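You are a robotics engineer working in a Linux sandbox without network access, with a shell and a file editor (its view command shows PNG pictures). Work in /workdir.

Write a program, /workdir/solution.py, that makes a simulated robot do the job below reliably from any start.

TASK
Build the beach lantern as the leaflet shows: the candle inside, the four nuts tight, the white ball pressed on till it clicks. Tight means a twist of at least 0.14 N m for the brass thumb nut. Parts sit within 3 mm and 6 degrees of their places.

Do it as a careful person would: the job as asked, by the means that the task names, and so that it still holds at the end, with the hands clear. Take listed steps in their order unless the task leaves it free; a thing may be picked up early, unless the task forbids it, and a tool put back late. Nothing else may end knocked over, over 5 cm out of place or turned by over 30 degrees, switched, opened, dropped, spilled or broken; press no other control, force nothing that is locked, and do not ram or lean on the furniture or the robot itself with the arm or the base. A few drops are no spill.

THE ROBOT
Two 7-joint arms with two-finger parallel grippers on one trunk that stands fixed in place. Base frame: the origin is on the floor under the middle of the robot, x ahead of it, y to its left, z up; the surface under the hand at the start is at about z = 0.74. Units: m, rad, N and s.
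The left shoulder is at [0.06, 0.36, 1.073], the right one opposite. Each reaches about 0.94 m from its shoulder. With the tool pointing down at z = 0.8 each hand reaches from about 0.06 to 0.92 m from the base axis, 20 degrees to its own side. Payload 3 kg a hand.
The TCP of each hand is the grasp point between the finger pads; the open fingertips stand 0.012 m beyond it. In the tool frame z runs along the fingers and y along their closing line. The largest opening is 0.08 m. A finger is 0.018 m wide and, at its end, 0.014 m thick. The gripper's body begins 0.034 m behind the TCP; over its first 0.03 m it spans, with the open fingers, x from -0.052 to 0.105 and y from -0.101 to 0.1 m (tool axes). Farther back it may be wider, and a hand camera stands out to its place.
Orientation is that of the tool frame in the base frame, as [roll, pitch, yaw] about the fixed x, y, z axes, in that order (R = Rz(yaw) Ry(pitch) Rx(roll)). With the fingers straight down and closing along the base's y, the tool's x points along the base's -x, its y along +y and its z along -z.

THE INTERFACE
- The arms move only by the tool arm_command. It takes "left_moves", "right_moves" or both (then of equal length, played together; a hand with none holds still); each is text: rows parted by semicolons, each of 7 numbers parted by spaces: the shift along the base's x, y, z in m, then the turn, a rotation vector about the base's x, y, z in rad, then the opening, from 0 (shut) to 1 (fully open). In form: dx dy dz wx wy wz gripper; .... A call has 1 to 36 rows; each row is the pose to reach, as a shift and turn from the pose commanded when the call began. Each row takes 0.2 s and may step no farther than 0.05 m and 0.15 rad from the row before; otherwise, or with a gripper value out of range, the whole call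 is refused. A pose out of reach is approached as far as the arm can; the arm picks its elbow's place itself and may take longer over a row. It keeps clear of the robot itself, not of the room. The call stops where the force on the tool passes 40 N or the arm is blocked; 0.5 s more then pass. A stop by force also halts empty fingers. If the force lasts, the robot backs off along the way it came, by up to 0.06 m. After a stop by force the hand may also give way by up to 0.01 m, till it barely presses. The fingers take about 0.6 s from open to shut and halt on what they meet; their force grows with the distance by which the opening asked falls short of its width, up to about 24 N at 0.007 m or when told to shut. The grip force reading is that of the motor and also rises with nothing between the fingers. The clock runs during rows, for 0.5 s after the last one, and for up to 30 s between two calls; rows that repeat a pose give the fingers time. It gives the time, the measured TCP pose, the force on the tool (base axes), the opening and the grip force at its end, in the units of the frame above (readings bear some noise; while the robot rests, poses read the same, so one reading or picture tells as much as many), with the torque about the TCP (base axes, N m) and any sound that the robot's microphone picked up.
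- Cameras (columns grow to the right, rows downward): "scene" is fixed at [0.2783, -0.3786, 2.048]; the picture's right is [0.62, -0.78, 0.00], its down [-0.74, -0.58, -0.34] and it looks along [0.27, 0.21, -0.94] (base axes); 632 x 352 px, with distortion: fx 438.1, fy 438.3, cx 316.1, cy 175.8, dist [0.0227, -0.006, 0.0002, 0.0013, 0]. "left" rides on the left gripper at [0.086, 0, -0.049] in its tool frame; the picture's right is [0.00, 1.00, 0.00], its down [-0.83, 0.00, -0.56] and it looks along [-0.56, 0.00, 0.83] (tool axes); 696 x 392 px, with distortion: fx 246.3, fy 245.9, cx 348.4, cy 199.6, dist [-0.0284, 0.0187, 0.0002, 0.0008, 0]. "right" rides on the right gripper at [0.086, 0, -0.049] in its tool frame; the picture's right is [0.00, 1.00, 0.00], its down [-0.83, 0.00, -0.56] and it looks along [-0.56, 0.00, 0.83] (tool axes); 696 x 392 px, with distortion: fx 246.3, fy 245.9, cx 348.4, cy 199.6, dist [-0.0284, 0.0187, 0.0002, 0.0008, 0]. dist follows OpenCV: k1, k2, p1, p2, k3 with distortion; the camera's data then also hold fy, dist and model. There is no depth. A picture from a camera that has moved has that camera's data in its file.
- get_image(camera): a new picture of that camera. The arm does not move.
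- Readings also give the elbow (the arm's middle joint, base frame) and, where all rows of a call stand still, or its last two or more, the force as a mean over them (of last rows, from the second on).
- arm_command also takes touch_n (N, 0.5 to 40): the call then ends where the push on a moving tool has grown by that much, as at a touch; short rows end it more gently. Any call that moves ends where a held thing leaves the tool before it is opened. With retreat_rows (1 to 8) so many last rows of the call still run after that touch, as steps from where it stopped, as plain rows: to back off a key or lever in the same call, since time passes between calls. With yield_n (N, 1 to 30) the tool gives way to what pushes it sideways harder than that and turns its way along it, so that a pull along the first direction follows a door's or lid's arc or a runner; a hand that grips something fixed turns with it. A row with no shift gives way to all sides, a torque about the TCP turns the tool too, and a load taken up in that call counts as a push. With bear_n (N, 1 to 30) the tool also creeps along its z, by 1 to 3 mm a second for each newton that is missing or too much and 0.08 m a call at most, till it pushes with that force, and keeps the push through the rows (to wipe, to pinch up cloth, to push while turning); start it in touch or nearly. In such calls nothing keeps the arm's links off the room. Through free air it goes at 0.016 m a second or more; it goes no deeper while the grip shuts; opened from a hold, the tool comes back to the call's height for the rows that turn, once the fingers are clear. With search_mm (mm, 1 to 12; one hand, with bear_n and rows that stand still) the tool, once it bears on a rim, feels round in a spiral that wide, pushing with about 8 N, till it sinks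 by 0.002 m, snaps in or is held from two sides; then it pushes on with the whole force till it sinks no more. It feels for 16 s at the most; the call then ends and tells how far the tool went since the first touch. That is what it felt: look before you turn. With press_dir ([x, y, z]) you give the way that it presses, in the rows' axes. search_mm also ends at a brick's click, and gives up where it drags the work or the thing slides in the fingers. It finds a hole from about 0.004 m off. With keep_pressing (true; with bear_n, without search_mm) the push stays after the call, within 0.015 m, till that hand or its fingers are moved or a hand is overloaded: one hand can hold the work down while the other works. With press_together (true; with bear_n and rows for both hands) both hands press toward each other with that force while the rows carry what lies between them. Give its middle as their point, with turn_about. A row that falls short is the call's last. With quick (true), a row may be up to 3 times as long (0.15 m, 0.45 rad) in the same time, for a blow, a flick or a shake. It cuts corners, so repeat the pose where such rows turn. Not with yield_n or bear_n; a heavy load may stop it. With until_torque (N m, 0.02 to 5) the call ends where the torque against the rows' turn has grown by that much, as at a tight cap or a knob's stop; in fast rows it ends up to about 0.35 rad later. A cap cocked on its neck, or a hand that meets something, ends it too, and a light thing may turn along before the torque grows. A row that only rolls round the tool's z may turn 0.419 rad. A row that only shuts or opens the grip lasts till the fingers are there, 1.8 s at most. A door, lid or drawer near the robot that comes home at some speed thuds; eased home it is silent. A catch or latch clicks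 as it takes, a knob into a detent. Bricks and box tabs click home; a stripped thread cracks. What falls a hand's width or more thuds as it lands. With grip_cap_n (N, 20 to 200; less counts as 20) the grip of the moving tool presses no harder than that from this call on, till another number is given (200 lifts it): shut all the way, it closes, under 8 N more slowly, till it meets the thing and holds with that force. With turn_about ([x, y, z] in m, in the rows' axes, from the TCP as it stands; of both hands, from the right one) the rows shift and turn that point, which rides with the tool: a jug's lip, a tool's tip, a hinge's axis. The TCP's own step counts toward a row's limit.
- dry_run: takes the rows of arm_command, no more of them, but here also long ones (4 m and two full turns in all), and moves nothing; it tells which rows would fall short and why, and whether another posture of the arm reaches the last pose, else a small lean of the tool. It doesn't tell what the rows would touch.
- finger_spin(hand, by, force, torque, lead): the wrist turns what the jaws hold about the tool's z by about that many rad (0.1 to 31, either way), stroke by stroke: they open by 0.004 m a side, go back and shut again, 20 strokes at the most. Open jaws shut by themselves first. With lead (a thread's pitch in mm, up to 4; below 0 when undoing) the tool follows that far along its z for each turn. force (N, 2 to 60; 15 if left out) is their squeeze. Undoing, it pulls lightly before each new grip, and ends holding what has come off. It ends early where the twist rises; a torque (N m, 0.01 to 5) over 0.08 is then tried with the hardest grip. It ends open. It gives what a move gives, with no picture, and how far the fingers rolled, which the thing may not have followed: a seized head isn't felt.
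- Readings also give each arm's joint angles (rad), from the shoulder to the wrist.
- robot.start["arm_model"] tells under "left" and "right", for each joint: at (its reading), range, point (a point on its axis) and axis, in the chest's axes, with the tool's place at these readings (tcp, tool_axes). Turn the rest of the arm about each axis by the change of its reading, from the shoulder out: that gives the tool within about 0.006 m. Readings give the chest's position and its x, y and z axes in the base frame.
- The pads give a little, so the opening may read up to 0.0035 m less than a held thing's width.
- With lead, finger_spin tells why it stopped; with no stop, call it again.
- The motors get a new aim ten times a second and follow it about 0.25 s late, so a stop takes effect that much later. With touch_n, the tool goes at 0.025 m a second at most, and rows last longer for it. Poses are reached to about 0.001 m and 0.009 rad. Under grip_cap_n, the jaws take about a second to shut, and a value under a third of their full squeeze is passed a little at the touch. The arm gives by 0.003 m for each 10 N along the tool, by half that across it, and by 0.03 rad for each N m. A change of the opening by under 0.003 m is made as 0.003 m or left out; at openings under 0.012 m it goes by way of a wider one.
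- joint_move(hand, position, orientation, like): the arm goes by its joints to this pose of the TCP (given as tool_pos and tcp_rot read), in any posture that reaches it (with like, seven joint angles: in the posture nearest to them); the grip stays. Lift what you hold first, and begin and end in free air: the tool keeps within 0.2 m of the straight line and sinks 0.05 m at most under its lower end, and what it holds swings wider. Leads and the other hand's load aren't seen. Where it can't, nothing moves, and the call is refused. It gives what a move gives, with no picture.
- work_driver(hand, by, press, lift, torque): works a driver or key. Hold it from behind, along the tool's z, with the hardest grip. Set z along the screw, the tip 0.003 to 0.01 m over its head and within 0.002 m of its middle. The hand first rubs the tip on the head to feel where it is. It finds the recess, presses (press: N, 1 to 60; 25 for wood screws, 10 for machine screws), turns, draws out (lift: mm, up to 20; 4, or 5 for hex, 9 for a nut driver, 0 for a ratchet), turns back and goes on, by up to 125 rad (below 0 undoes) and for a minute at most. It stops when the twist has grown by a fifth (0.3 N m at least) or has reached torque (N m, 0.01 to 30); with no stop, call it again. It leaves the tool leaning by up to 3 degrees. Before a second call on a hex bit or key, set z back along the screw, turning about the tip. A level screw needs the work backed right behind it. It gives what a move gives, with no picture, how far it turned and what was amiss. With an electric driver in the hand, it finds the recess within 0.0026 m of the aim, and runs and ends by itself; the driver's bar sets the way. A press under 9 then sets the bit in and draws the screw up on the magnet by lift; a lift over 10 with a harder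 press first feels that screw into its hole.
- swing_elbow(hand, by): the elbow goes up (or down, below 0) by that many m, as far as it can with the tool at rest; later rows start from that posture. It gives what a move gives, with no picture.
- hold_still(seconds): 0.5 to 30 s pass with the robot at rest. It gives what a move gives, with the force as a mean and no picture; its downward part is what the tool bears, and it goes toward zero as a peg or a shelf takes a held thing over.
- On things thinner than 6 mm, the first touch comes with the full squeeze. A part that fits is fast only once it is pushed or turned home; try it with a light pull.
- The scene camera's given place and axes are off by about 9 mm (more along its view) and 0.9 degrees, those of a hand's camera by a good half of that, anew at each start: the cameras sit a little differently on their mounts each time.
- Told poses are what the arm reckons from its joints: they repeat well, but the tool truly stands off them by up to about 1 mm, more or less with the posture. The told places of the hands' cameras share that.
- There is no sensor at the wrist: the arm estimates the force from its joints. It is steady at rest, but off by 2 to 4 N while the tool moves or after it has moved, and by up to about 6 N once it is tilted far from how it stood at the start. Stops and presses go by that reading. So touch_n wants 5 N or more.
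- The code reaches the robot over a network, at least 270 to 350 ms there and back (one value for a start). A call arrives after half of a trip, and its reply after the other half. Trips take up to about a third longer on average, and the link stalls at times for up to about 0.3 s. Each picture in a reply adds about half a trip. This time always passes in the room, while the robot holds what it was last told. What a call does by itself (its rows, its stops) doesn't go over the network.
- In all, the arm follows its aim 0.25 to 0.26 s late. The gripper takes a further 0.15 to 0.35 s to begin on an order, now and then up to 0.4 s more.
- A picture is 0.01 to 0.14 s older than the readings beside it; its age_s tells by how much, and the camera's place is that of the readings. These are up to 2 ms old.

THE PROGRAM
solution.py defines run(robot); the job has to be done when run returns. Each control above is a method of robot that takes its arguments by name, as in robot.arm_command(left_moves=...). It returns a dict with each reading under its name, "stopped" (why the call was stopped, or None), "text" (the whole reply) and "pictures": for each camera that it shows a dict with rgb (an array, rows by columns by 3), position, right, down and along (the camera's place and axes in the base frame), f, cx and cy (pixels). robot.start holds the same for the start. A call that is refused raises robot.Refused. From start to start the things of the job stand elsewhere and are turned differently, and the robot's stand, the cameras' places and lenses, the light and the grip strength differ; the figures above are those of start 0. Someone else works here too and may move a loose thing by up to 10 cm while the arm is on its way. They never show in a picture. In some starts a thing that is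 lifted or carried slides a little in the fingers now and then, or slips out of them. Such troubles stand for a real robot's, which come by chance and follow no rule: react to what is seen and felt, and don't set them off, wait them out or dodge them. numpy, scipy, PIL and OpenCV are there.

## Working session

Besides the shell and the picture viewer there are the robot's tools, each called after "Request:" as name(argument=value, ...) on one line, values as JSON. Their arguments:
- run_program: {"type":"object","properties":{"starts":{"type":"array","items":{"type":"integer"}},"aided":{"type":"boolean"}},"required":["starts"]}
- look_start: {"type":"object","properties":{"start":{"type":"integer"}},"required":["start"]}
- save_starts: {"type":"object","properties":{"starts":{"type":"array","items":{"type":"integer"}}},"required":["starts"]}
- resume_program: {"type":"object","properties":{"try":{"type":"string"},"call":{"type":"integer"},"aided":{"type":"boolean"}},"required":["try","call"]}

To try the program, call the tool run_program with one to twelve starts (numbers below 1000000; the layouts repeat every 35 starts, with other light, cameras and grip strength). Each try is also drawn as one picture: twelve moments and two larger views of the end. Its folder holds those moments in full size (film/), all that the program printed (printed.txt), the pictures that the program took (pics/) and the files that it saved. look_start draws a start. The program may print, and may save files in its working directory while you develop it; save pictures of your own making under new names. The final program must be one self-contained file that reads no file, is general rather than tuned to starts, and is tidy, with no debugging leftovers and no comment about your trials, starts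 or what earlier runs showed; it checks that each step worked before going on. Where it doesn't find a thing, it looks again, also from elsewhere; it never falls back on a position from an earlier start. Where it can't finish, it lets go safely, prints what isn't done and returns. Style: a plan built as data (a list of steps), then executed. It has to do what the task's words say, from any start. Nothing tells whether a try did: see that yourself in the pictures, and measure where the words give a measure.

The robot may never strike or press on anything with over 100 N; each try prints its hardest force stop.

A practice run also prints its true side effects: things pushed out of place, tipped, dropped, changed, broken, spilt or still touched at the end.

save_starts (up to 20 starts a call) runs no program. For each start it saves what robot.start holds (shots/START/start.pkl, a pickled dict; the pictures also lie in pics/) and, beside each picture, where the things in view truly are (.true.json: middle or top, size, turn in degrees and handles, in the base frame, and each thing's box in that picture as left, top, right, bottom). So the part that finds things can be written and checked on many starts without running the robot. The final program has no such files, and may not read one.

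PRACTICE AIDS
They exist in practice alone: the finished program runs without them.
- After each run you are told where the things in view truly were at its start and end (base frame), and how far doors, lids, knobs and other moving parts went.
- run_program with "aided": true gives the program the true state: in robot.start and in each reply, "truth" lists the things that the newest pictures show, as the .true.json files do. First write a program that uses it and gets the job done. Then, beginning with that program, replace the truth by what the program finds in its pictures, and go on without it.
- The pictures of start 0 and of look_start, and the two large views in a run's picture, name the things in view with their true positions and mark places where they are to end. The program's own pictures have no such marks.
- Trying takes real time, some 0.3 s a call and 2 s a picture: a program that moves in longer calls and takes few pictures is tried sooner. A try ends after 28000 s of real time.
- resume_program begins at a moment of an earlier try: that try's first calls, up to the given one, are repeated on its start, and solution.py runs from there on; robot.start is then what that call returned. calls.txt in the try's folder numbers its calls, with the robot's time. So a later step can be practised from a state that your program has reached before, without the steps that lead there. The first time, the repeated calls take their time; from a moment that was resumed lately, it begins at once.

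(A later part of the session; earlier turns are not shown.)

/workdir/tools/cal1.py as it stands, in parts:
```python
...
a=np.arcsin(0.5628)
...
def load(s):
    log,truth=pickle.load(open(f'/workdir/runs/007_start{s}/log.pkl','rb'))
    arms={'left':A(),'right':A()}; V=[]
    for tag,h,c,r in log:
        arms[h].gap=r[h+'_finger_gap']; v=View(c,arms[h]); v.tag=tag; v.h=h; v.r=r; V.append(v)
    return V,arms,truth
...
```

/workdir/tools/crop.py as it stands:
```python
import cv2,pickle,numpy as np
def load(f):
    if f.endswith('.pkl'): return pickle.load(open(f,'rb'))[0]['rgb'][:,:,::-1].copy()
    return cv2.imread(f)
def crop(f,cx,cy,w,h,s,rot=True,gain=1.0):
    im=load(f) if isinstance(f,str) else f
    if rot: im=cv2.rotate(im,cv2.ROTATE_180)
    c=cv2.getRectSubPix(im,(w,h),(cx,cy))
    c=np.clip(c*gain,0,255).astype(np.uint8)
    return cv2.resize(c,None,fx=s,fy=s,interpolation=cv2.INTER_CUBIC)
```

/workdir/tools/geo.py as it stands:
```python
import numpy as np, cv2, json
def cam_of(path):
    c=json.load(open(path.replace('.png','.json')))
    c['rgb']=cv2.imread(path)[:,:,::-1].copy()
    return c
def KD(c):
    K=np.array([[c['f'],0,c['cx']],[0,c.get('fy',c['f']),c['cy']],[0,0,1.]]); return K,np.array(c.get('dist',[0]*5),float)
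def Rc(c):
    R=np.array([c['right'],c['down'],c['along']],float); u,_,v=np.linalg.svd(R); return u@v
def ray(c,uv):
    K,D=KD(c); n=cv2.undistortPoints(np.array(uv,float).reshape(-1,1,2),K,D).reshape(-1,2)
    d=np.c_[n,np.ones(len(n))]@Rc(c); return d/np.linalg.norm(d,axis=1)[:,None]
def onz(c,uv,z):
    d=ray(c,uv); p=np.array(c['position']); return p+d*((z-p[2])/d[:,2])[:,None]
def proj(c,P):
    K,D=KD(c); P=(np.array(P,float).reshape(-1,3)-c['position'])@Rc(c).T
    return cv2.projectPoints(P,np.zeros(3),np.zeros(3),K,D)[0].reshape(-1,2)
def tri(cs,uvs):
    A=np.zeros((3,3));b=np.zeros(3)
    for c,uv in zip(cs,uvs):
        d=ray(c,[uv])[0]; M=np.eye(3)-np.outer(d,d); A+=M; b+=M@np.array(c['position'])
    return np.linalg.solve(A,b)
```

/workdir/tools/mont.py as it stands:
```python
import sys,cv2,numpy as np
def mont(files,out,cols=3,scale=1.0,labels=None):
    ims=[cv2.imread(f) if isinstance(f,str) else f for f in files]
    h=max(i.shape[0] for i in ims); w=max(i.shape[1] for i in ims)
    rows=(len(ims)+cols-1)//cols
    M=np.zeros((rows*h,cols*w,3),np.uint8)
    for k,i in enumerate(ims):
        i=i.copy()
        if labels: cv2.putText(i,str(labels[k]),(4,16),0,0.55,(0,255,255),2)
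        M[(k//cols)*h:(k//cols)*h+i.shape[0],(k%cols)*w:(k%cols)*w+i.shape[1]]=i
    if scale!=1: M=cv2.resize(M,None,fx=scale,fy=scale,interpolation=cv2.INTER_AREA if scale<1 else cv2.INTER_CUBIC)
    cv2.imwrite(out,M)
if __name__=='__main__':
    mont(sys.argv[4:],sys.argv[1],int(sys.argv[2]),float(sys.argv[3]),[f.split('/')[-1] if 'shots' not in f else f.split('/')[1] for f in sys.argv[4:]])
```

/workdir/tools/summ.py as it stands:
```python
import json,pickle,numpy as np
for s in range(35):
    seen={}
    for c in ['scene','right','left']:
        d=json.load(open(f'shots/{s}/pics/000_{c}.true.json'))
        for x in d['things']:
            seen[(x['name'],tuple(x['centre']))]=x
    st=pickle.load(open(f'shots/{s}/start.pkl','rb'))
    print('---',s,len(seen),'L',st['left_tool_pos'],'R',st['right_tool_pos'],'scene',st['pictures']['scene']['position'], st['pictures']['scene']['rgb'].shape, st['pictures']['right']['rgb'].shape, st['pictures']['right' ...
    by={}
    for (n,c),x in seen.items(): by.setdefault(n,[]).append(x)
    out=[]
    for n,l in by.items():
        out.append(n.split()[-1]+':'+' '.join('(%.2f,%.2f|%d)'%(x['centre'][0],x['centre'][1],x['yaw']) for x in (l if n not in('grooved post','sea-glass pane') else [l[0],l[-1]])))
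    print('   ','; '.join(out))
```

View /workdir/start0/pics/000_scene.png

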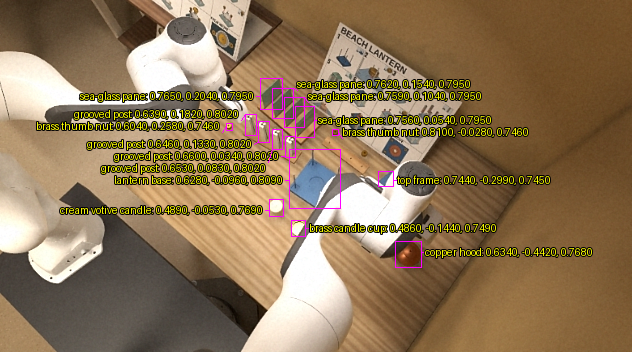

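```bash
cd /workdir; cat > tools/v1.py <<'E'
import sys; sys.path.insert(0,'tools')
from cal1 import *
from mont import mont
s=int(sys.argv[1])
V,arms,truth=load(s)
ims=[cv2.rotate(v.rgb.astype(np.uint8)[:,:,::-1].copy(),cv2.ROTATE_180) for v in V if v.tag=='survey']
mont(ims,'view/a.png',2,1.0)
for t in truth: print(t)
E
python tools/v1.py 3; cat runs/007_start3/calls.txt | head -20; python tools/summ.py | grep -v '^---'
```

```text
{'name': 'lantern base', 'centre': [0.553, -0.027, 0.809], 'size': [0.126, 0.126, 0.137], 'yaw': 176.0, 'tilt': 0, 'foot_top_z': [0.74, 0.877]}
{'name': 'grooved post', 'centre': [0.671, 0.098, 0.802], 'size': [0.018, 0.018, 0.104], 'yaw': -89.0, 'tilt': 0, 'foot_top_z': [0.75, 0.854]}
{'name': 'sea-glass pane', 'centre': [0.816, 0.094, 0.795], 'size': [0.082, 0.003, 0.099], 'yaw': 15.0, 'tilt': 2, 'foot_top_z': [0.746, 0.845]}
{'name': 'grooved post', 'centre': [0.671, 0.148, 0.802], 'size': [0.018, 0.018, 0.104], 'yaw': -89.0, 'tilt': 0, 'foot_top_z': [0.75, 0.854]}
{'name': 'sea-glass pane', 'centre': [0.803, 0.142, 0.795], 'size': [0.082, 0.003, 0.099], 'yaw': 15.0, 'tilt': 2, 'foot_top_z': [0.746, 0.845]}
{'name': 'grooved post', 'centre': [0.67, 0.198, 0.802], 'size': [0.018, 0.018, 0.104], 'yaw': -89.0, 'tilt': 0, 'foot_top_z': [0.75, 0.854]}
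{'name': 'sea-glass pane', 'centre': [0.79, 0.19, 0.795], 'size': [0.082, 0.003, 0.099], 'yaw': 15.0, 'tilt': 2, 'foot_top_z': [0.746, 0.845]}
{'name': 'grooved post', 'centre': [0.669, 0.248, 0.802], 'size': [0.018, 0.018, 0.104], 'yaw': -89.0, 'tilt': 0, 'foot_top_z': [0.75, 0.854]}
{'name': 'sea-glass pane', 'centre': [0.776, 0.238, 0.795], 'size': [0.082, 0.003, 0.099], 'yaw': 15.0, 'tilt': 2, 'foot_top_z': [0.746, 0.845]}
{'name': 'brass candle cup', 'centre': [0.736, -0.349, 0.749], 'size': [0.046, 0.046, 0.018], 'yaw': 68.0, 'tilt': 0, 'foot_top_z': [0.74, 0.758]}
{'name': 'cream votive candle', 'centre': [0.639, -0.364, 0.769], 'size': [0.04, 0.04, 0.059], 'yaw': -85.0, 'tilt': 0, 'foot_top_z': [0.74, 0.799]}
{'name': 'top frame', 'centre': [0.791, -0.232, 0.745], 'size': [0.126, 0.126, 0.01], 'yaw': -84.0, 'tilt': 0, 'foot_top_z': [0.74, 0.75]}
{'name': 'copper hood', 'centre': [0.646, -0.164, 0.768], 'size': [0.076, 0.076, 0.056], 'yaw': 31.0, 'tilt': 0, 'foot_top_z': [0.74, 0.796]}
{'name': 'brass thumb nut', 'centre': [0.704, 0.012, 0.746], 'size': [0.019, 0.018, 0.012], 'yaw': 104.0, 'tilt': 0, 'foot_top_z': [0.74, 0.752]}
{'name': 'brass thumb nut', 'centre': [0.682, -0.046, 0.746], 'size': [0.019, 0.018, 0.012], 'yaw': 77.0, 'tilt': 0, 'foot_top_z': [0.74, 0.752]}
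{'name': 'brass thumb nut', 'centre': [0.745, -0.047, 0.746], 'size': [0.019, 0.018, 0.012], 'yaw': -149.0, 'tilt': 0, 'foot_top_z': [0.74, 0.752]}
1 2.1 s arm_command
2 2.5 s get_image
3 3.0 s get_image
4 5.5 s arm_command
5 5.9 s get_image
6 6.4 s get_image
7 9.2 s arm_command
8 9.5 s get_image
9 10.0 s get_image
10 12.4 s arm_command
11 12.8 s get_image
12 13.3 s get_image
13 16.1 s arm_command
14 18.5 s arm_command
15 18.9 s get_image
16 22.3 s arm_command
17 22.6 s get_image
18 26.2 s arm_command
19 26.6 s get_image
20 30.2 s arm_command
    base:(0.63,-0.10|-86); post:(0.66,0.03|-82) (0.64,0.18|-82); pane:(0.76,0.05|-3) (0.77,0.20|-3); cup:(0.49,-0.14|26); candle:(0.49,-0.05|-21); frame:(0.74,-0.30|-102); hood:(0.63,-0.44|156); nut:(0.60,0.26|-80) (0.81,-0.03|147) (0.88,-0.34|-138)
    base:(0.56,-0.14|-36); post:(0.59,0.01|-118) (0.66,0.14|-118); pane:(0.81,0.00|-2) (0.81,0.15|-2); cup:(0.58,-0.34|20); candle:(0.83,-0.50|71); frame:(0.78,-0.35|0); hood:(0.70,-0.53|-124); nut:(0.76,-0.17|-19) (0.71,-0.21|-79) (0.56,-0.42|60)
    base:(0.62,-0.03|-175); post:(0.67,0.11|-87) (0.67,0.26|-87); pane:(0.77,0.10|-1) (0.78,0.25|-1); cup:(0.60,-0.15|-88); candle:(0.67,-0.15|-16); frame:(0.79,-0.24|-90); hood:(0.89,-0.37|-23); nut:(0.73,-0.10|-51) (0.48,-0.03|98) (0.74,-0.01|166)
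    base:(0.55,-0.03|176); post:(0.67,0.10|-89) (0.67,0.25|-89); pane:(0.82,0.09|15) (0.78,0.24|15); cup:(0.74,-0.35|68); candle:(0.64,-0.36|-85); frame:(0.79,-0.23|-84); hood:(0.65,-0.16|31); nut:(0.70,0.01|104) (0.68,-0.05|77) (0.74,-0.05|-149)
    base:(0.70,-0.04|-96); post:(0.58,0.09|-116) (0.64,0.22|-116); pane:(0.79,0.14|-10) (0.82,0.28|-10); cup:(0.66,-0.41|-174); candle:(0.57,-0.07|-168); frame:(0.80,-0.26|-89); hood:(0.94,-0.38|146); nut:(0.65,-0.21|-91) (0.64,-0.27|129) (0.51,-0.26|54)
    base:(0.68,-0.02|88); post:(0.62,0.12|-75) (0.58,0.27|-75); pane:(0.78,0.09|-6) (0.80,0.24|-6); cup:(0.60,-0.24|-68); candle:(0.49,-0.28|96); frame:(0.77,-0.29|-96); hood:(0.92,-0.38|-84); nut:(0.77,-0.14|-76) (0.61,-0.12|-15) (0.86,-0.04|80)
    base:(0.58,-0.07|-110); post:(0.72,0.10|-91) (0.73,0.25|-91); pane:(0.82,0.14|-1) (0.82,0.29|-1); cup:(0.64,0.09|-42); candle:(0.69,-0.27|91); frame:(0.84,-0.24|-90); hood:(0.88,-0.40|122); nut:(0.81,-0.10|-158) (0.69,-0.08|61) (0.63,-0.18|-94)
    base:(0.70,-0.06|-93); post:(0.51,0.06|-112) (0.56,0.20|-112); pane:(0.80,0.08|-2) (0.81,0.23|-2); cup:(0.79,-0.28|146); candle:(0.51,-0.15|122); frame:(0.84,-0.42|-106); hood:(0.55,-0.44|165); nut:(0.55,-0.06|24) (0.83,-0.09|91) (0.71,0.07|-74)
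    base:(0.53,-0.05|-118); post:(0.66,0.01|-96) (0.67,0.17|-96); pane:(0.80,0.06|8) (0.78,0.21|8); cup:(0.52,-0.36|98); candle:(0.59,-0.46|115); frame:(0.75,-0.30|-76); hood:(0.85,-0.48|-28); nut:(0.69,0.25|-75) (0.80,-0.12|68) (0.68,-0.08|9)
    base:(0.75,-0.06|-92); post:(0.72,0.13|-88) (0.71,0.28|-88); pane:(0.82,0.10|-12) (0.85,0.25|-12); cup:(0.67,-0.43|-101); candle:(0.56,-0.11|169); frame:(0.80,-0.27|-6); hood:(0.93,-0.43|127); nut:(0.87,-0.12|-86) (0.68,-0.20|-152) (0.66,0.13|-120)
    base:(0.50,-0.05|-147); post:(0.60,0.10|-67) (0.54,0.24|-67); pane:(0.72,0.10|-2) (0.72,0.26|-2); cup:(0.52,-0.33|-167); candle:(0.64,-0.26|89); frame:(0.74,-0.24|-90); hood:(0.74,-0.40|-77); nut:(0.81,0.17|-145) (0.68,-0.05|-32) (0.88,-0.30|-160)
    base:(0.65,-0.05|-88); post:(0.57,0.10|-85) (0.56,0.25|-85); pane:(0.71,0.15|-1) (0.71,0.30|-1); cup:(0.44,-0.24|19); candle:(0.53,-0.10|65); frame:(0.70,-0.24|-95); hood:(0.73,-0.46|-41); nut:(0.66,0.05|-25) (0.53,0.03|64) (0.60,-0.27|-106)
    base:(0.71,-0.04|-102); post:(0.65,0.10|-93) (0.65,0.25|-93); pane:(0.79,0.10|8) (0.77,0.25|8); cup:(0.64,-0.34|84); candle:(0.56,-0.03|118); frame:(0.77,-0.24|-97); hood:(0.71,-0.46|-135); nut:(0.90,-0.30|107) (0.73,-0.16|-126) (0.55,0.12|-125)
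    base:(0.71,-0.04|-100); post:(0.54,0.07|-100) (0.57,0.21|-100); pane:(0.80,0.11|12) (0.76,0.26|12); cup:(0.62,-0.37|174); candle:(0.55,-0.29|156); frame:(0.79,-0.24|-90); hood:(0.91,-0.42|-15); nut:(0.90,-0.34|-50) (0.56,0.00|54) (0.68,-0.29|-40)
    base:(0.66,-0.03|-87); post:(0.49,0.05|-79) (0.46,0.20|-79); pane:(0.75,0.13|-3) (0.76,0.28|-3); cup:(0.48,-0.26|127); candle:(0.62,-0.14|-105); frame:(0.74,-0.24|-90); hood:(0.75,-0.38|132); nut:(0.71,-0.13|117) (0.57,-0.31|155) (0.55,-0.16|-36)
    base:(0.56,-0.16|135); post:(0.56,0.03|-94) (0.57,0.18|-94); pane:(0.75,0.04|3) (0.74,0.19|3); cup:(0.83,-0.40|-99); candle:(0.48,-0.31|14); frame:(0.74,-0.29|-90); hood:(0.79,-0.51|-21); nut:(0.71,-0.15|22) (0.67,0.26|-142) (0.70,-0.21|-8)
    base:(0.71,-0.02|-89); post:(0.70,0.09|-96) (0.72,0.24|-96); pane:(0.82,0.13|-14) (0.86,0.28|-14); cup:(0.66,-0.33|-32); candle:(0.63,-0.21|65); frame:(0.84,-0.24|-90); hood:(0.88,-0.36|-86); nut:(0.75,-0.15|19) (0.58,0.10|79) (0.82,-0.04|-163)
    base:(0.61,-0.11|-96); post:(0.61,0.04|-90) (0.61,0.19|-90); pane:(0.73,0.07|6) (0.71,0.21|6); cup:(0.47,-0.10|-41); candle:(0.51,-0.33|165); frame:(0.75,-0.28|-87); hood:(0.72,-0.51|-63); nut:(0.81,-0.16|140) (0.72,-0.14|-55) (0.59,-0.23|141)
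    base:(0.70,-0.09|81); post:(0.65,0.12|-96) (0.67,0.27|-96); pane:(0.81,0.09|7) (0.79,0.24|7); cup:(0.52,-0.24|-174); candle:(0.66,-0.33|86); frame:(0.78,-0.24|-90); hood:(0.91,-0.38|71); nut:(0.64,0.05|-85) (0.78,0.03|116) (0.73,-0.31|168)
    base:(0.69,-0.05|-97); post:(0.55,0.03|-91) (0.56,0.18|-91); pane:(0.80,0.10|2) (0.79,0.24|2); cup:(0.55,-0.12|98); candle:(0.55,-0.33|-70); frame:(0.79,-0.24|-90); hood:(0.79,-0.41|-124); nut:(0.70,0.20|-11) (0.79,-0.23|162) (0.53,-0.03|162)
    base:(0.53,-0.10|-177); post:(0.50,0.04|-114) (0.56,0.18|-114); pane:(0.77,0.04|8) (0.74,0.18|8); cup:(0.56,-0.39|28); candle:(0.59,-0.28|97); frame:(0.72,-0.28|-81); hood:(0.74,-0.50|-12); nut:(0.70,-0.04|-166) (0.59,-0.21|-160) (0.76,-0.42|-174)
    base:(0.60,-0.06|19); post:(0.59,0.12|-100) (0.62,0.27|-100); pane:(0.74,0.10|-9) (0.77,0.25|-9); cup:(0.69,-0.23|-168); candle:(0.44,-0.25|136); frame:(0.90,-0.40|155); hood:(0.56,-0.40|-107); nut:(0.87,0.27|-7) (0.76,-0.31|147) (0.77,-0.20|157)
    base:(0.70,-0.07|10); post:(0.67,0.07|-87) (0.67,0.22|-87); pane:(0.77,0.14|2) (0.77,0.29|2); cup:(0.58,0.12|23); candle:(0.61,-0.28|8); frame:(0.78,-0.23|-178); hood:(0.77,-0.46|45); nut:(0.48,-0.13|-74) (0.88,0.24|-79) (0.55,-0.07|-144)
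    base:(0.63,-0.11|144); post:(0.62,0.03|-90) (0.62,0.18|-90); pane:(0.74,0.09|5) (0.73,0.24|5); cup:(0.60,-0.27|-89); candle:(0.46,-0.20|84); frame:(0.73,-0.31|-95); hood:(0.73,-0.45|-133); nut:(0.47,0.10|139) (0.78,-0.24|22) (0.47,-0.42|-70)
    base:(0.66,-0.14|-93); post:(0.53,-0.03|-77) (0.49,0.12|-77); pane:(0.72,-0.00|0) (0.72,0.15|0); cup:(0.48,-0.19|134); candle:(0.52,-0.37|-107); frame:(0.75,-0.32|-86); hood:(0.71,-0.49|-113); nut:(0.69,0.22|-171) (0.81,-0.17|-125) (0.53,-0.30|-53)
    base:(0.64,-0.06|-78); post:(0.63,0.07|-89) (0.63,0.22|-89); pane:(0.73,0.09|0) (0.73,0.24|0); cup:(0.73,-0.24|-63); candle:(0.43,-0.05|103); frame:(0.57,-0.42|128); hood:(0.82,-0.44|-150); nut:(0.55,0.08|169) (0.81,0.12|-126) (0.51,-0.21|-80)
    base:(0.65,-0.09|18); post:(0.64,0.04|-84) (0.63,0.19|-84); pane:(0.75,0.05|-4) (0.76,0.20|-4); cup:(0.60,-0.26|-117); candle:(0.67,-0.46|12); frame:(0.72,-0.29|-1); hood:(0.47,-0.27|2); nut:(0.64,0.27|63) (0.46,0.04|12) (0.53,-0.10|-132)
    base:(0.71,-0.04|-89); post:(0.64,0.12|-90) (0.64,0.27|-90); pane:(0.78,0.10|3) (0.78,0.25|3); cup:(0.50,-0.09|14); candle:(0.57,-0.29|-141); frame:(0.79,-0.24|-90); hood:(0.81,-0.39|-162); nut:(0.54,0.06|156) (0.66,-0.21|14) (0.89,0.23|-123)
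    base:(0.70,-0.16|-86); post:(0.63,0.02|-91) (0.63,0.17|-91); pane:(0.78,0.04|-1) (0.78,0.19|-1); cup:(0.58,-0.26|-85); candle:(0.53,-0.39|-134); frame:(0.77,-0.34|-91); hood:(0.77,-0.49|147); nut:(0.53,-0.16|99) (0.68,0.04|82) (0.61,-0.15|-94)
    base:(0.40,-0.32|118); post:(0.47,0.01|-114) (0.53,0.15|-114); pane:(0.73,0.03|-5) (0.74,0.18|-5); cup:(0.58,-0.22|-104); candle:(0.49,-0.11|-164); frame:(0.75,-0.30|-94); hood:(0.80,-0.49|77); nut:(0.61,-0.09|120) (0.71,-0.10|122) (0.69,-0.20|57)
    base:(0.70,-0.06|73); post:(0.66,0.09|-90) (0.66,0.24|-90); pane:(0.77,0.08|4) (0.76,0.23|4); cup:(0.68,-0.19|60); candle:(0.55,-0.12|-21); frame:(0.79,-0.24|-90); hood:(0.79,-0.45|161); nut:(0.77,0.32|-132) (0.84,-0.35|-124) (0.55,0.04|70)
    base:(0.66,-0.09|-78); post:(0.62,0.12|-86) (0.61,0.27|-86); pane:(0.72,0.13|2) (0.71,0.28|2); cup:(0.52,-0.10|-63); candle:(0.90,-0.37|-37); frame:(0.74,-0.24|-90); hood:(0.63,-0.37|-7); nut:(0.47,0.03|97) (0.74,0.06|-106) (0.58,-0.28|9)
    base:(0.60,-0.14|3); post:(0.72,0.04|-91) (0.72,0.18|-91); pane:(0.82,0.07|-7) (0.84,0.22|-7); cup:(0.90,-0.34|180); candle:(0.90,-0.43|-24); frame:(0.76,-0.28|-86); hood:(0.67,-0.49|-158); nut:(0.60,0.03|132) (0.83,-0.23|-33) (0.61,-0.31|-106)
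    base:(0.54,-0.11|-133); post:(0.55,0.04|-90) (0.55,0.19|-90); pane:(0.76,0.06|13) (0.72,0.21|13); cup:(0.88,-0.36|-120); candle:(0.71,-0.03|86); frame:(0.74,-0.27|-94); hood:(0.57,-0.49|106); nut:(0.60,-0.27|-19) (0.76,-0.03|54) (0.66,-0.07|-84)
    base:(0.64,-0.03|-173); post:(0.47,0.12|-125) (0.56,0.24|-125); pane:(0.73,0.09|-1) (0.73,0.24|-1); cup:(0.57,-0.33|-164); candle:(0.52,-0.40|-160); frame:(0.73,-0.28|-91); hood:(0.77,-0.40|1); nut:(0.81,0.12|96) (0.64,-0.20|51) (0.51,-0.08|66)
```

View /workdir/view/a.png

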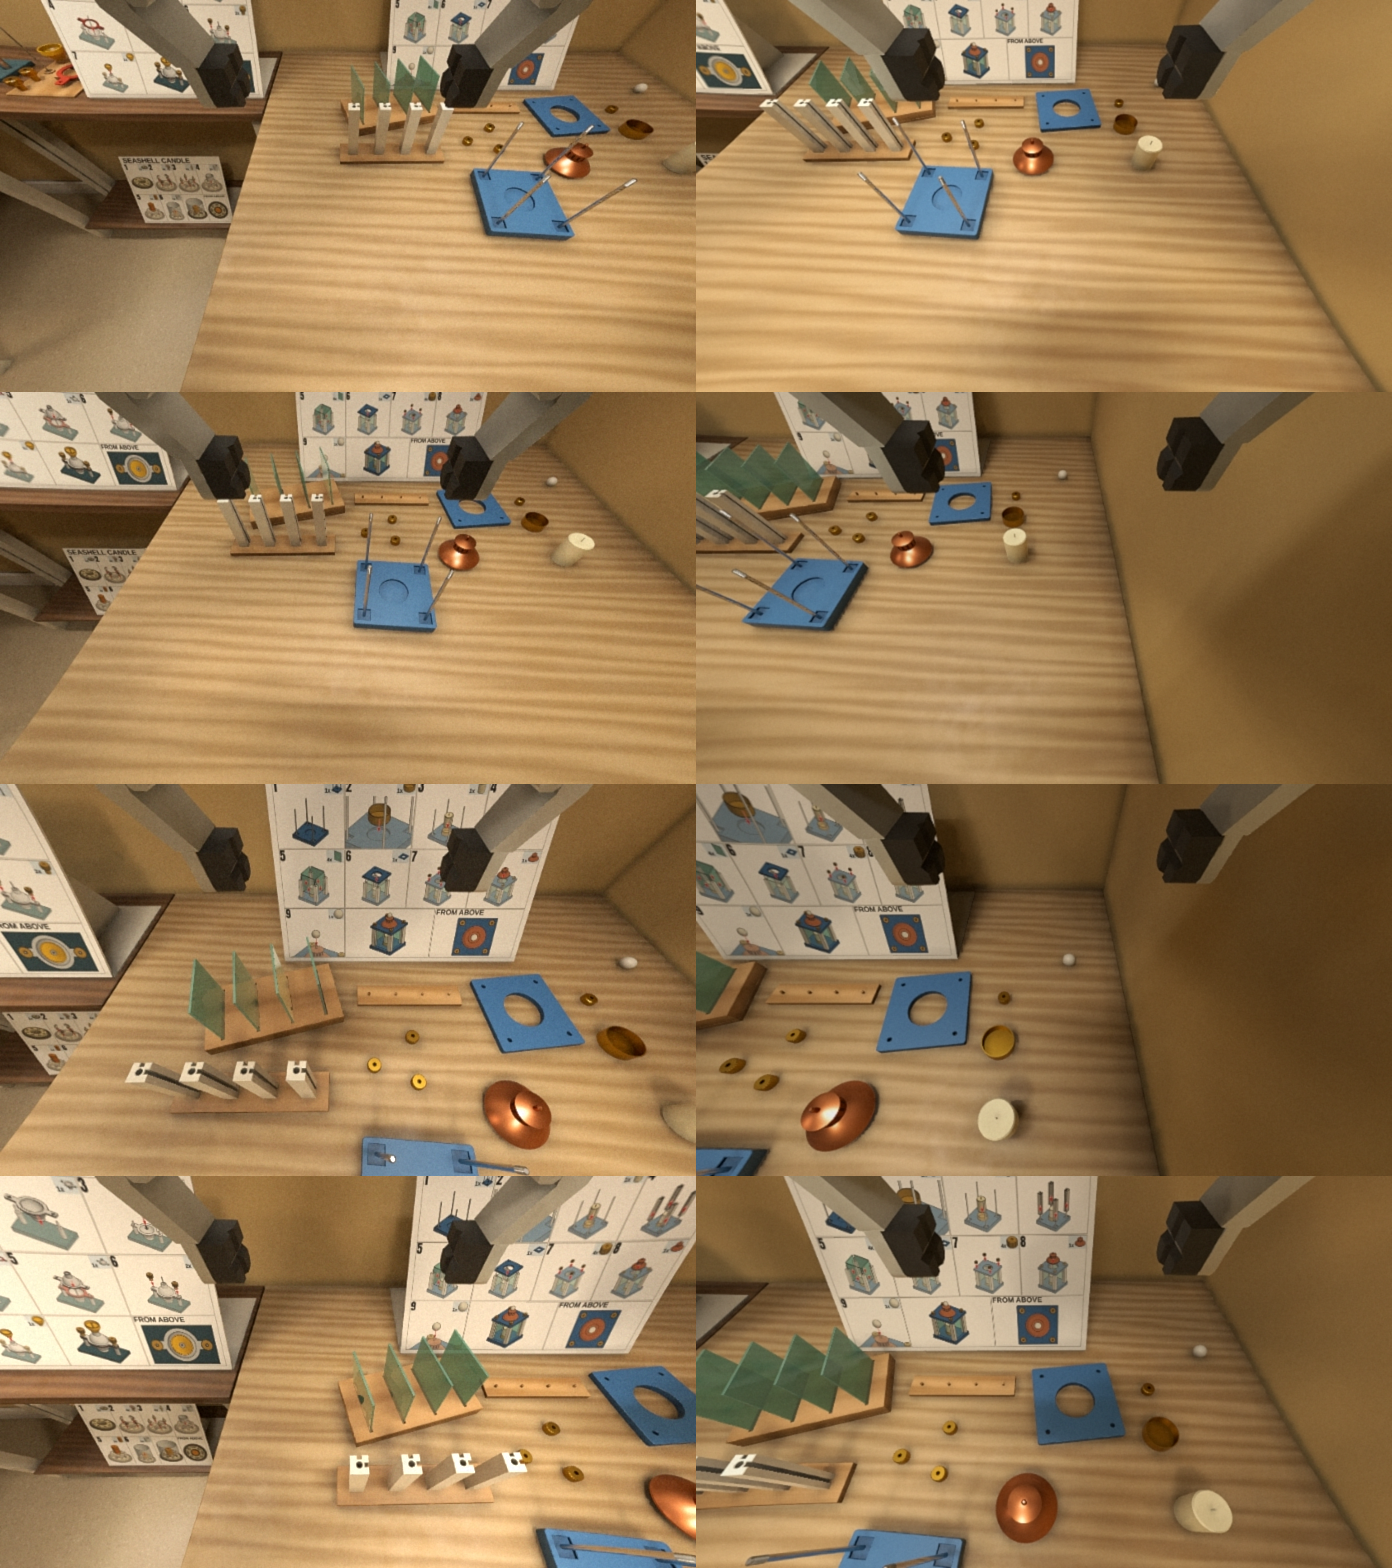

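```bash
cd /workdir; ls runs/004_start0/pics | grep png | tr '\n' ' '; ls runs/005_start0 runs/006_start0 | tr '\n' ' '; python - <<'E'
import sys; sys.path.insert(0,'tools')
from mont import mont
import cv2,glob
fs=[f for f in sorted(glob.glob('runs/004_start0/pics/*.png')) if 21<=int(f.split('/')[-1][:3])<=51]
mont([cv2.rotate(cv2.imread(f),cv2.ROTATE_180) for f in fs],'view/a.png',5,0.55,[f.split('/')[-1] for f in fs])
E
```

```text
000_left.png 000_right.png 000_scene.png 003_right.png 006_right.png 008_right.png 010_right.png 013_right.png 015_right.png 017_right.png 021_right.png 024_right.png 026_right.png 028_right.png 031_right.png 033_right.png 035_right.png 038_right.png 042_left.png 044_left.png 046_left.png 049_left.png 051_left.png runs/005_start0: cal00.pkl cal01.pkl cal02.pkl cal03.pkl cal04.pkl cal05.pkl cal06.pkl cal07.pkl cal08.pkl cal09.pkl cal10.pkl cal11.pkl cal12.pkl cal13.pkl cal14.pkl cal15.pkl calls.txt film film.png hand0.pkl hand1.pkl hand2.pkl hand3.pkl pics printed.txt solution.py  runs/006_start0: calls.txt film film.png pics printed.txt r0.pkl r1.pkl r2.pkl r3.pkl r4.pkl r5.pkl s00.pkl s01.pkl s02.pkl s03.pkl s04.pkl s05.pkl s06.pkl s07.pkl s08.pkl s09.pkl s10.pkl s11.pkl s12.pkl s13.pkl s14.pkl s15.pkl s16.pkl s17.pkl s18.pkl solution.py t0.pkl t1.pkl 
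```

View /workdir/view/a.png

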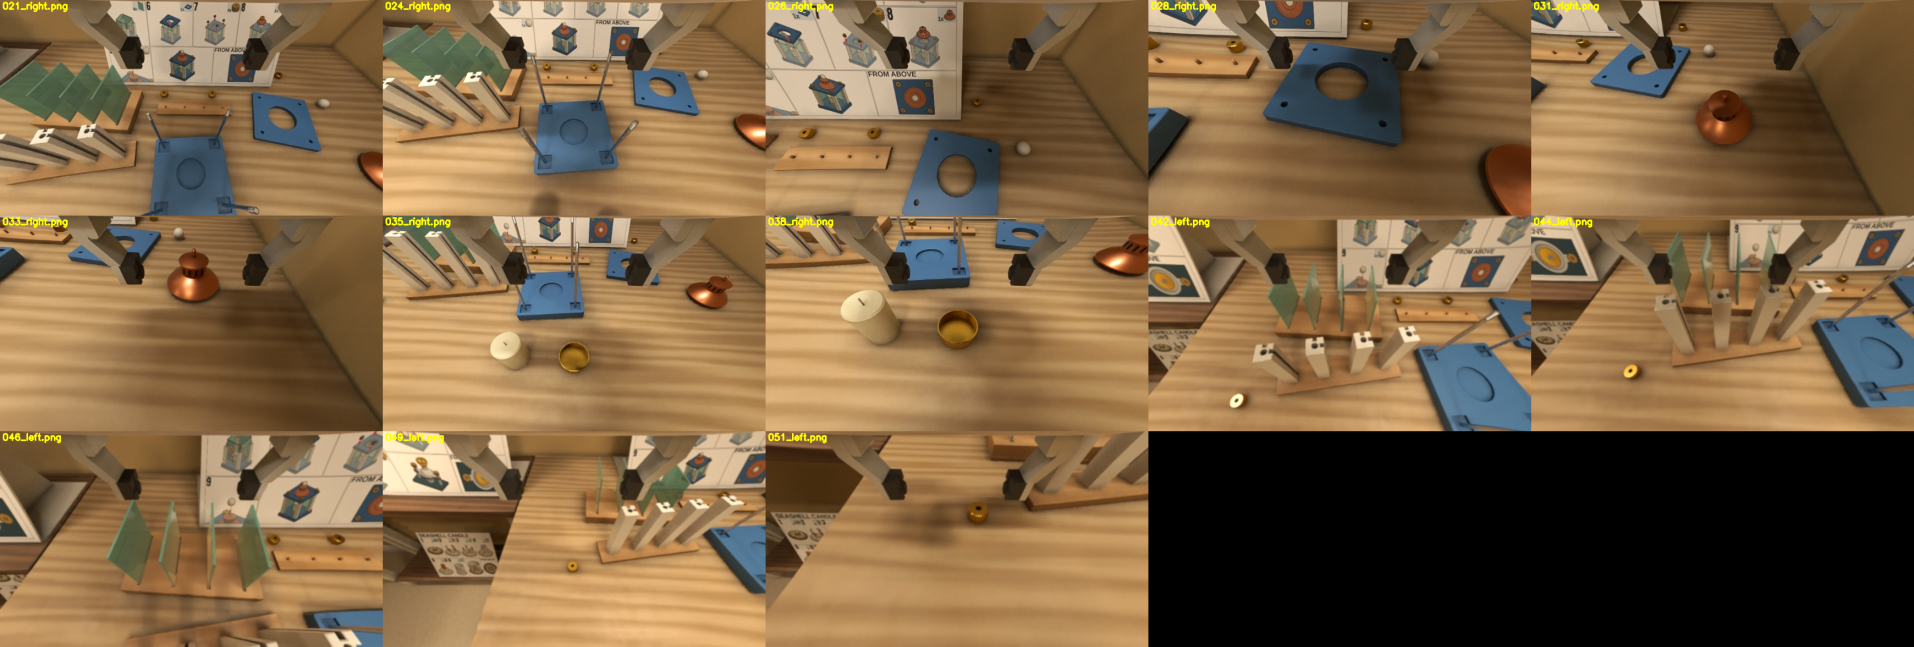

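```bash
cd /workdir; python - <<'E'
import sys; sys.path.insert(0,'tools')
from mont import mont
from crop import crop
P='runs/004_start0/pics/'
ims=[crop(P+'033_right.png',350,112,130,110,5,gain=1.3),crop(P+'038_right.png',350,205,130,110,5,gain=1.3),crop(P+'038_right.png',190,185,130,110,5,gain=1.2),
crop(P+'051_left.png',385,150,65,55,10,gain=1.3),crop(P+'044_left.png',400,150,130,110,5),crop(P+'026_right.png',468,270,65,55,10,gain=1.5)]
mont(ims,'view/a.png',3,1)
E
```

```text
(no output)
```

View /workdir/view/a.png

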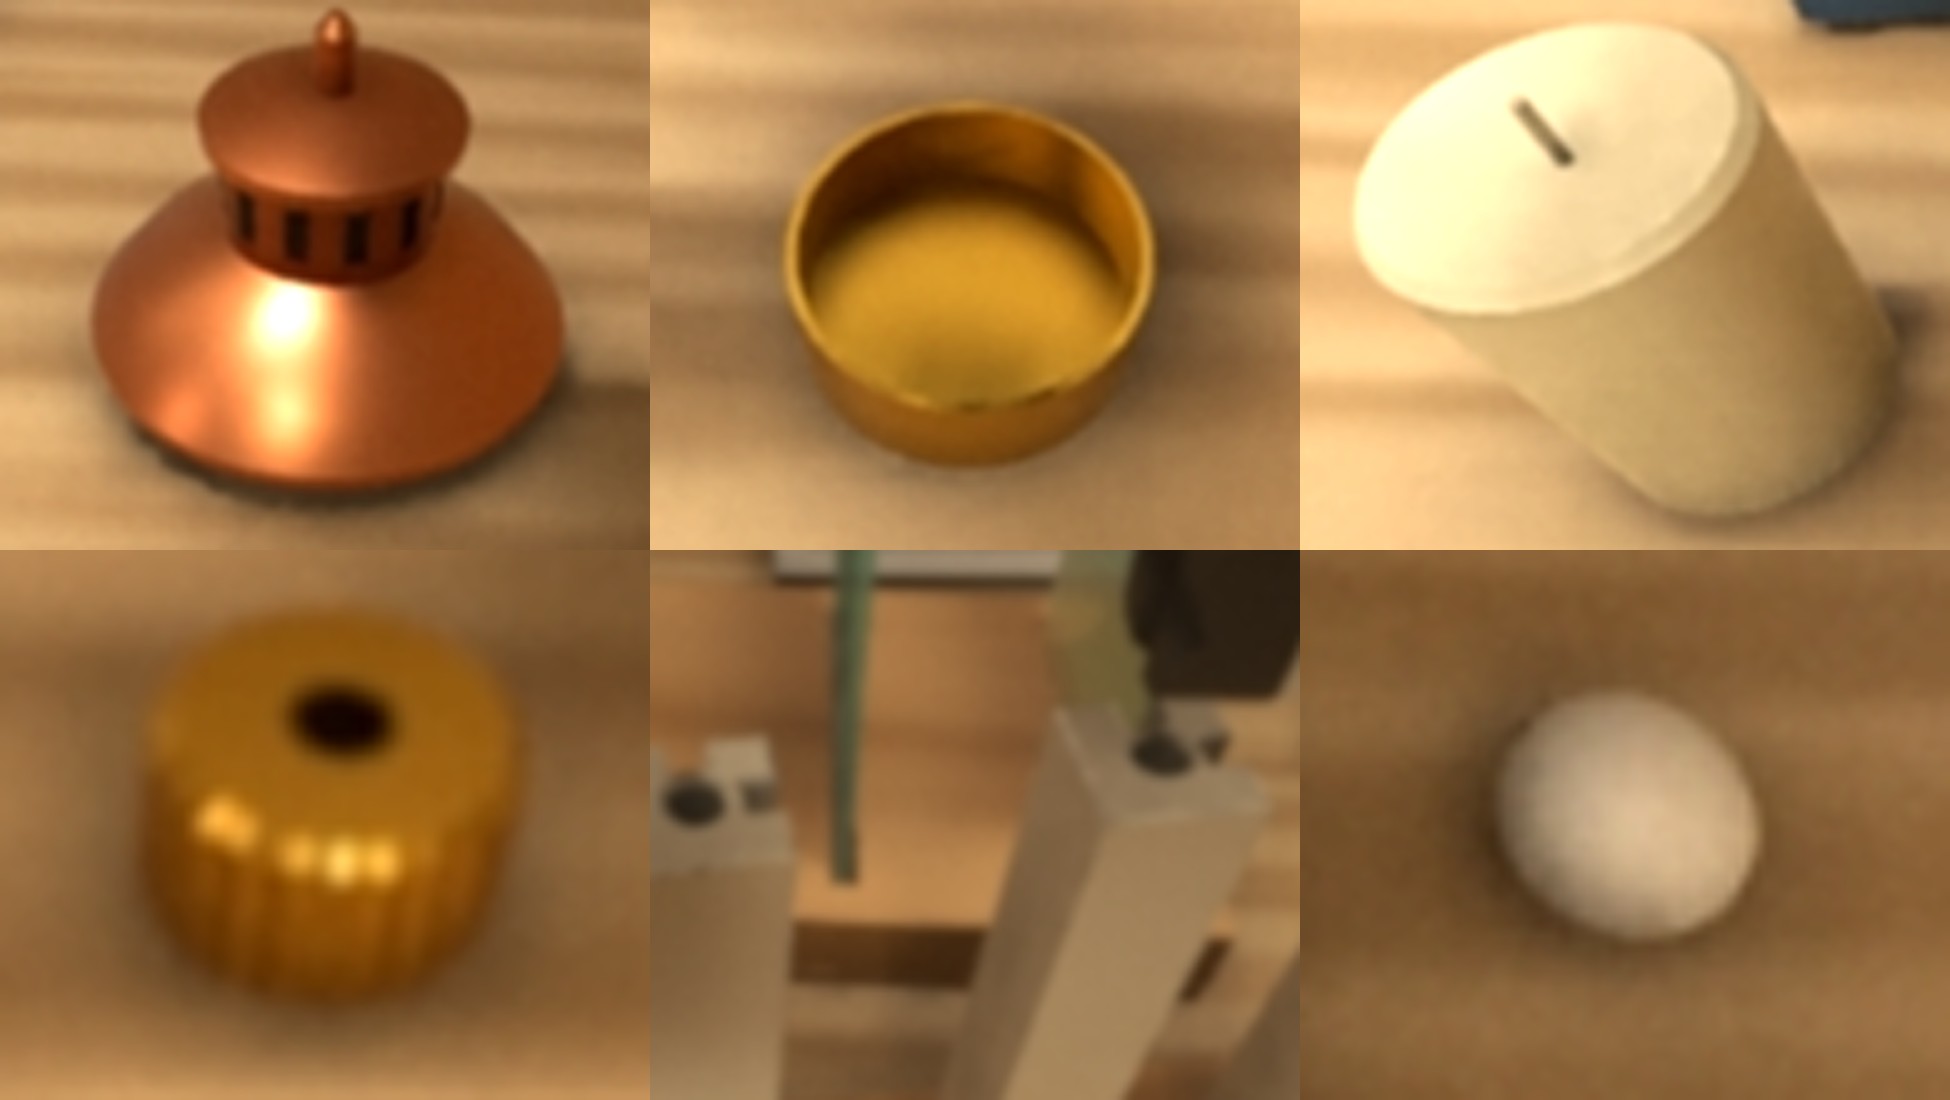

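```bash
cd /workdir; df -h . | tail -1; du -sh runs; cat tools/col.py; cat runs/006_start0/printed.txt | head -60; python - <<'E'
import pickle
st=pickle.load(open('shots/0/start.pkl','rb'))
print(st.keys()); print(st['text'][:3000]); 
for k,v in st['arm_model']['right'].items(): print(k,v)
E
```

```text
/dev/vda        252G  1.8G   80G   3% /
270M	runs
import pickle,numpy as np,sys,cv2,json
sys.path.insert(0,'/workdir/tools')
from geo import *
from mont import mont
def feats(c):
    rgb=cv2.GaussianBlur(c['rgb'].astype('f4'),(0,0),0.7)+6
    L=np.log(rgb); F=np.dstack([L[...,0]-L[...,1],L[...,1]-L[...,2],L[...,1]])
    g=np.stack(np.meshgrid(np.arange(0.45,0.8,0.01),np.arange(-0.45,0.25,0.01),[0.74]),-1).reshape(-1,3)
    d=(g-c['position'])@c['along']; uv=proj(c,g[d>0.1]).round().astype(int); ok=(uv[:,0]>=0)&(uv[:,0]<696)&(uv[:,1]>=0)&(uv[:,1]<260)
    w=np.median(F[uv[ok,1],uv[ok,0]],0)
    return F-w,w
ims=[];lab=[]
for s,k in [(1,5),(9,6),(21,5),(11,2)]:
    log,_=pickle.load(open(f'/workdir/runs/007_start{s}/log.pkl','rb'))
    c=log[k][2]; F,w=feats(c); print(w)
    r=lambda x: cv2.rotate(x,cv2.ROTATE_180)
    ims+=[r(c['rgb'][:,:,::-1].copy())]+[r(cv2.applyColorMap(np.clip(128+F[...,i]*g,0,255).astype('u1'),cv2.COLORMAP_JET)) for i,g in((0,400),(1,250))]
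mont(ims,'/workdir/view/a.png',3,0.95)
 t 4.9 p [0.6144, -0.0958, 0.9051] r [3.141, -0.002, -3.14] F [1.6, 1.0, -2.4] M [-0.21, 0.13, 0.03] gap 0.0799 ff 0.2 None
REL [0, 0, 0] [0, 0, 0] [0.6144, -0.0959, 0.9051] [3.141, 0.0, 3.141] [0.5276, -0.096, 0.9531] [0.5624, -0.0001, -0.8268]
REL [0, 0.0003, 0] [0, 0, 0] [0.6144, -0.0959, 0.9051] [3.141, -0.002, 3.141] [0.5276, -0.096, 0.9531] [0.5624, -0.0001, -0.8268]
REL [0, 0.0003, 0] [0, 0, 0] [0.6144, -0.0959, 0.9051] [3.141, -0.002, 3.141] [0.5276, -0.096, 0.9531] [0.5624, -0.0001, -0.8268]
REL [0, 0.0003, 0] [0, 0, 0] [0.6152, -0.0952, 0.9051] [3.141, 0.0, 3.141] [0.5282, -0.0954, 0.953] [0.5622, 0.0002, -0.827]
REL [0, 0.0003, 0] [0, 0, 0] [0.6144, -0.0946, 0.905] [3.141, -0.002, 3.141] [0.5275, -0.0944, 0.9529] [0.5623, 0.0003, -0.8269]
REL [0, 0.0003, 0] [0, 0, 0] [0.6144, -0.0947, 0.905] [3.141, -0.002, 3.141] [0.5276, -0.0944, 0.9529] [0.5623, 0.0003, -0.8269]
REL [0, 0.0003, 0] [0, 0, 0] [0.6144, -0.0947, 0.905] [3.141, 0.0, 3.141] [0.5276, -0.0944, 0.9529] [0.5623, 0.0003, -0.8269]
REL [0, -0.0003, -0.002] [0, 0, 0] [0.6146, -0.0944, 0.9032] [3.141, -0.002, 3.141] [0.5274, -0.0947, 0.951] [0.5624, 0.0003, -0.8269]
REL [0, -0.0003, -0.002] [0, 0, 0] [0.6145, -0.0947, 0.901] [3.141, -0.002, 3.141] [0.5276, -0.0946, 0.9491] [0.5625, 0.0002, -0.8268]
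REL [0, -0.0003, -0.002] [0, 0, 0] [0.6153, -0.0954, 0.899] [3.141, 0.0, 3.141] [0.5283, -0.0954, 0.9469] [0.5626, 0.0002, -0.8267]
REL [0, -0.0003, 0.002] [0, 0, 0] [0.615, -0.0954, 0.901] [3.141, 0.0, 3.141] [0.5283, -0.0954, 0.9493] [0.5624, 0.0002, -0.8269]
REL [0, -0.0003, 0.002] [0, 0, 0] [0.6149, -0.0954, 0.9032] [3.141, 0.0, 3.141] [0.5281, -0.0955, 0.951] [0.5621, -0.0002, -0.827]
REL [0, -0.0003, 0.002] [0, 0, 0] [0.6144, -0.0957, 0.9053] [3.141, 0.0, 3.141] [0.5274, -0.0958, 0.9534] [0.5626, 0.0003, -0.8267]
REL [0, 0, 0] [0.002, 0, 0] [0.6144, -0.0956, 0.9052] [3.141, -0.002, 3.141] [0.5275, -0.0958, 0.9533] [0.5625, 0.0002, -0.8268]
REL [0, 0, 0] [0.002, 0, 0] [0.6144, -0.0956, 0.9053] [3.141, -0.002, 3.141] [0.5275, -0.0958, 0.9534] [0.5625, 0.0002, -0.8268]
REL [0, 0, 0] [0.002, 0, 0] [0.6144, -0.0956, 0.9052] [3.141, 0.0, 3.141] [0.5275, -0.0958, 0.9533] [0.5625, 0.0002, -0.8268]
REL [0, 0, 0] [0.002, 0, 0] [0.6144, -0.0956, 0.9052] [3.141, -0.002, 3.141] [0.5275, -0.0958, 0.9533] [0.5625, 0.0002, -0.8268]
REL [0, 0, 0.003] [-0.004, 0, 0] [0.6145, -0.0956, 0.9078] [3.141, 0.0, 3.141] [0.5272, -0.0956, 0.9557] [0.5624, 0.0002, -0.8268]
REL [0, 0, 0.003] [-0.004, 0, 0] [0.6145, -0.0958, 0.9106] [3.141, 0.0, 3.141] [0.5275, -0.0958, 0.9584] [0.5625, 0.0, -0.8269]
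 t 37.2 p [0.5495, -0.2806, 0.762] r [-3.137, 0.004, 3.136] F [0.8, -0.1, -1.2] M [-0.08, 0.15, 0.04] gap 0.0165 ff 0.0 None
STOP stopped in row 14 (right hand): the force on the tool changed by as much as was asked; the commanded pose now lies on the row's line, as far along as the tool got
 t 41.1 p [0.5496, -0.2802, 0.7521] r [3.14, -0.003, -3.136] F [1.7, -0.2, -1.2] M [-0.15, 0.29, 0.28] gap 0.0165 ff 0.1 stopped in row 14 (right hand): the force on the tool changed by as much as was asked; the commanded pose now lies on the row's line, as far along as the tool got
t: 41.1
left_tool_pos: [0.4996, 0.3995, 1.0896]
left_tcp_rot: [3.141, 0.0, -3.141]
left_contact_force: [3.1, -1.3, -0.9]
left_moment: [0.18, 0.29, -0.01]
left_finger_gap: 0.0799
left_finger_force: 0.1
left_joint angles: [0.103, -0.34, -0.18, 2.381, -0.066, 1.098, -0.033]
left_elbow: [0.032, 0.378, 1.3979]
right_tool_pos: [0.5496, -0.2802, 0.7521]
right_tcp_rot: [3.14, -0.003, -3.136]
right_contact_force: [1.7, -0.2, -1.2]
right_moment: [-0.15, 0.29, 0.28]
right_finger_gap: 0.0165
right_finger_force: 0.1
right_joint angles: [0.106, 0.515, 0.044, 2.36, -0.072, 0.272, 0.208]
right_elbow: [0.2859, -0.3321, 1.3081]
right joints allow a turn about the tool's z of: [2.618, -4.538]
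chest position: [0.0001, 0.0001, 1.073]
chest axes: [[1.0, 0.0, 0.0], [0.0, 1.0, 0.0], [0.0, 0.0, 1.0]]
stopped in row 14 (right hand): the force on the tool changed by as much as was asked; the commanded pose now lies on the row's line, as far along as the tool got
 t 43.0 p [0.5497, -0.2802, 0.7521] r [3.14, -0.002, -3.138] F [1.6, -0.3, -0.9] M [-0.15, 0.3, 0.27] gap 0.0165 ff 0.1 None
up1 t 44.1 p [0.5497, -0.2802, 0.7531] r [3.14, -0.002, -3.136] F [1.5, -0.7, -2.3] M [-0.09, 0.33, 0.1] gap 0.0165 ff 0.0 None
up1 t 45.3 p [0.5498, -0.28, 0.7543] r [3.14, -0.002, -3.136] F [1.1, -0.2, -2.6] M [-0.12, 0.28, 0.01] gap 0.0165 ff 0.0 None
up1 t 46.5 p [0.5498, -0.28, 0.7552] r [3.14, -0.003, -3.136] F [1.2, -0.5, -2.7] M [-0.06, 0.25, -0.1] gap 0.0165 ff 0.1 None
rod [ 0.58396749 -0.14602869]
 t 51.9 p [0.5843, -0.1469, 0.8527] r [-3.14, -0.007, 2.427] F [0.7, 1.9, -1.8] M [-0.33, 0.24, 0.22] gap 0.0405 ff 0.1 None
 t 54.3 p [0.5842, -0.1469, 0.8529] r [3.142, -0.007, 2.429] F [1.1, 1.4, -1.7] M [-0.28, 0.09, 0.14] gap 0.0048 ff 24.4 None
[0.4, 1.3, -1.2] [-0.11, 0.25, 0.22]
 t 58.7 p [0.584, -0.146, 0.873] r [-3.138, 0.003, 2.43] F [0.2, -0.2, -4.9] M [-0.14, 0.42, -0.08] gap 0.0048 ff 24.6 None
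[0.2, -0.3, -4.9] [-0.13, 0.4, -0.08]
 t 63.5 p [0.534, -0.2757, 0.873] r [3.14, 0.0, 3.023] F [0.5, 0.7, -3.8] M [-0.51, 0.25, 0.15] gap 0.0048 ff 24.2 None
STOP stopped in row 13 (right hand): the force on the tool changed by as much as was asked; the commanded pose now lies on the row's line, as far along as the tool got
 t 67.4 p [0.5349, -0.2767, 0.853] r [3.138, -0.002, 3.023] F [-0.9, 0.4, -4.2] M [-0.3, 0.1, 0.1] gap 0.0048 ff 24.4 stopped in row 13 (right hand): the force on the tool changed by as much as was asked; the commanded pose now lies on the row's line, as far along as the tool got
right hand would fall short: row 1 (row 1: the arm is stretched; short by 0.124 m and 0.0 rad; no clear posture reaches the last pose from here)
dict_keys(['stopped', 'text', 't', 'left_tool_pos', 'left_tcp_rot', 'left_contact_force', 'left_moment', 'left_finger_gap', 'left_finger_force', 'left_joint angles', 'left_elbow', 'right_tool_pos', 'right_tcp_rot', 'right_contact_force', 'right_moment', 'right_finger_gap', 'right_finger_force', 'right_joint angles', 'right_elbow', 'chest position', 'chest axes', 'pictures', 'arm_model'])
t: 0.0
left_tool_pos: [0.5447, 0.1563, 1.0879]
left_tcp_rot: [-3.141, 0.0, -3.141]
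left_contact_force: [0.0, 0.0, 0.0]
left_moment: [0.0, 0.0, 0.0]
left_finger_gap: 0.0799
left_finger_force: 0.1
left_joint angles: [0.314, -0.079, 0.082, 2.117, 0.007, 1.101, 0.394]
left_elbow: [0.1121, 0.336, 1.3939]
right_tool_pos: [0.5876, -0.3477, 1.0604]
right_tcp_rot: [3.141, 0.0, 3.141]
right_contact_force: [0.0, 0.0, 0.0]
right_moment: [0.0, 0.0, 0.0]
right_finger_gap: 0.0799
right_finger_force: 0.1
right_joint angles: [0.031, -0.047, -0.009, 2.154, 0.0, 1.035, 0.023]
right_elbow: [0.1281, -0.3589, 1.3929]
chest position: [0.0001, 0.0001, 1.073]
chest axes: [[1.0, 0.0004, 0.0], [-0.0004, 1.0, 0.0], [0.0, 0.0, 1.0]]
at [0.03142, -0.04747, -0.0089, 2.15426, 0.00035, 1.0355, 0.02199]
range [[-2.86234, 2.86234], [-1.72788, 1.72788], [-2.86234, 2.86234], [0.10472, 3.03687], [-2.86234, 2.86234], [-0.57596, 3.12414], [-3.64774, 2.07694]]
point [[0.06, -0.36, 0.0], [0.06, -0.36, 0.0], [0.045, -0.3605, 0.3156], [0.1274, -0.3586, 0.3196], [0.4996, -0.3502, 0.1944], [0.4996, -0.3502, 0.1944], [0.5875, -0.3481, 0.0874]]
axis [[0.0, 0.0, 1.0], [-0.0314, 0.9995, 0.0], [-0.0474, -0.0015, 0.9989], [-0.0226, 0.9997, 0.0004], [0.8596, 0.0196, -0.5106], [-0.0224, 0.9998, 0.0007], [-0.0006, 0.0007, -1.0]]
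slides [False, False, False, False, False, False, False]
tcp [0.5874, -0.348, -0.0126]
tool_axes [[-1.0, -0.0005, 0.0006], [-0.0005, 1.0, 0.0007], [-0.0006, 0.0007, -1.0]]
```

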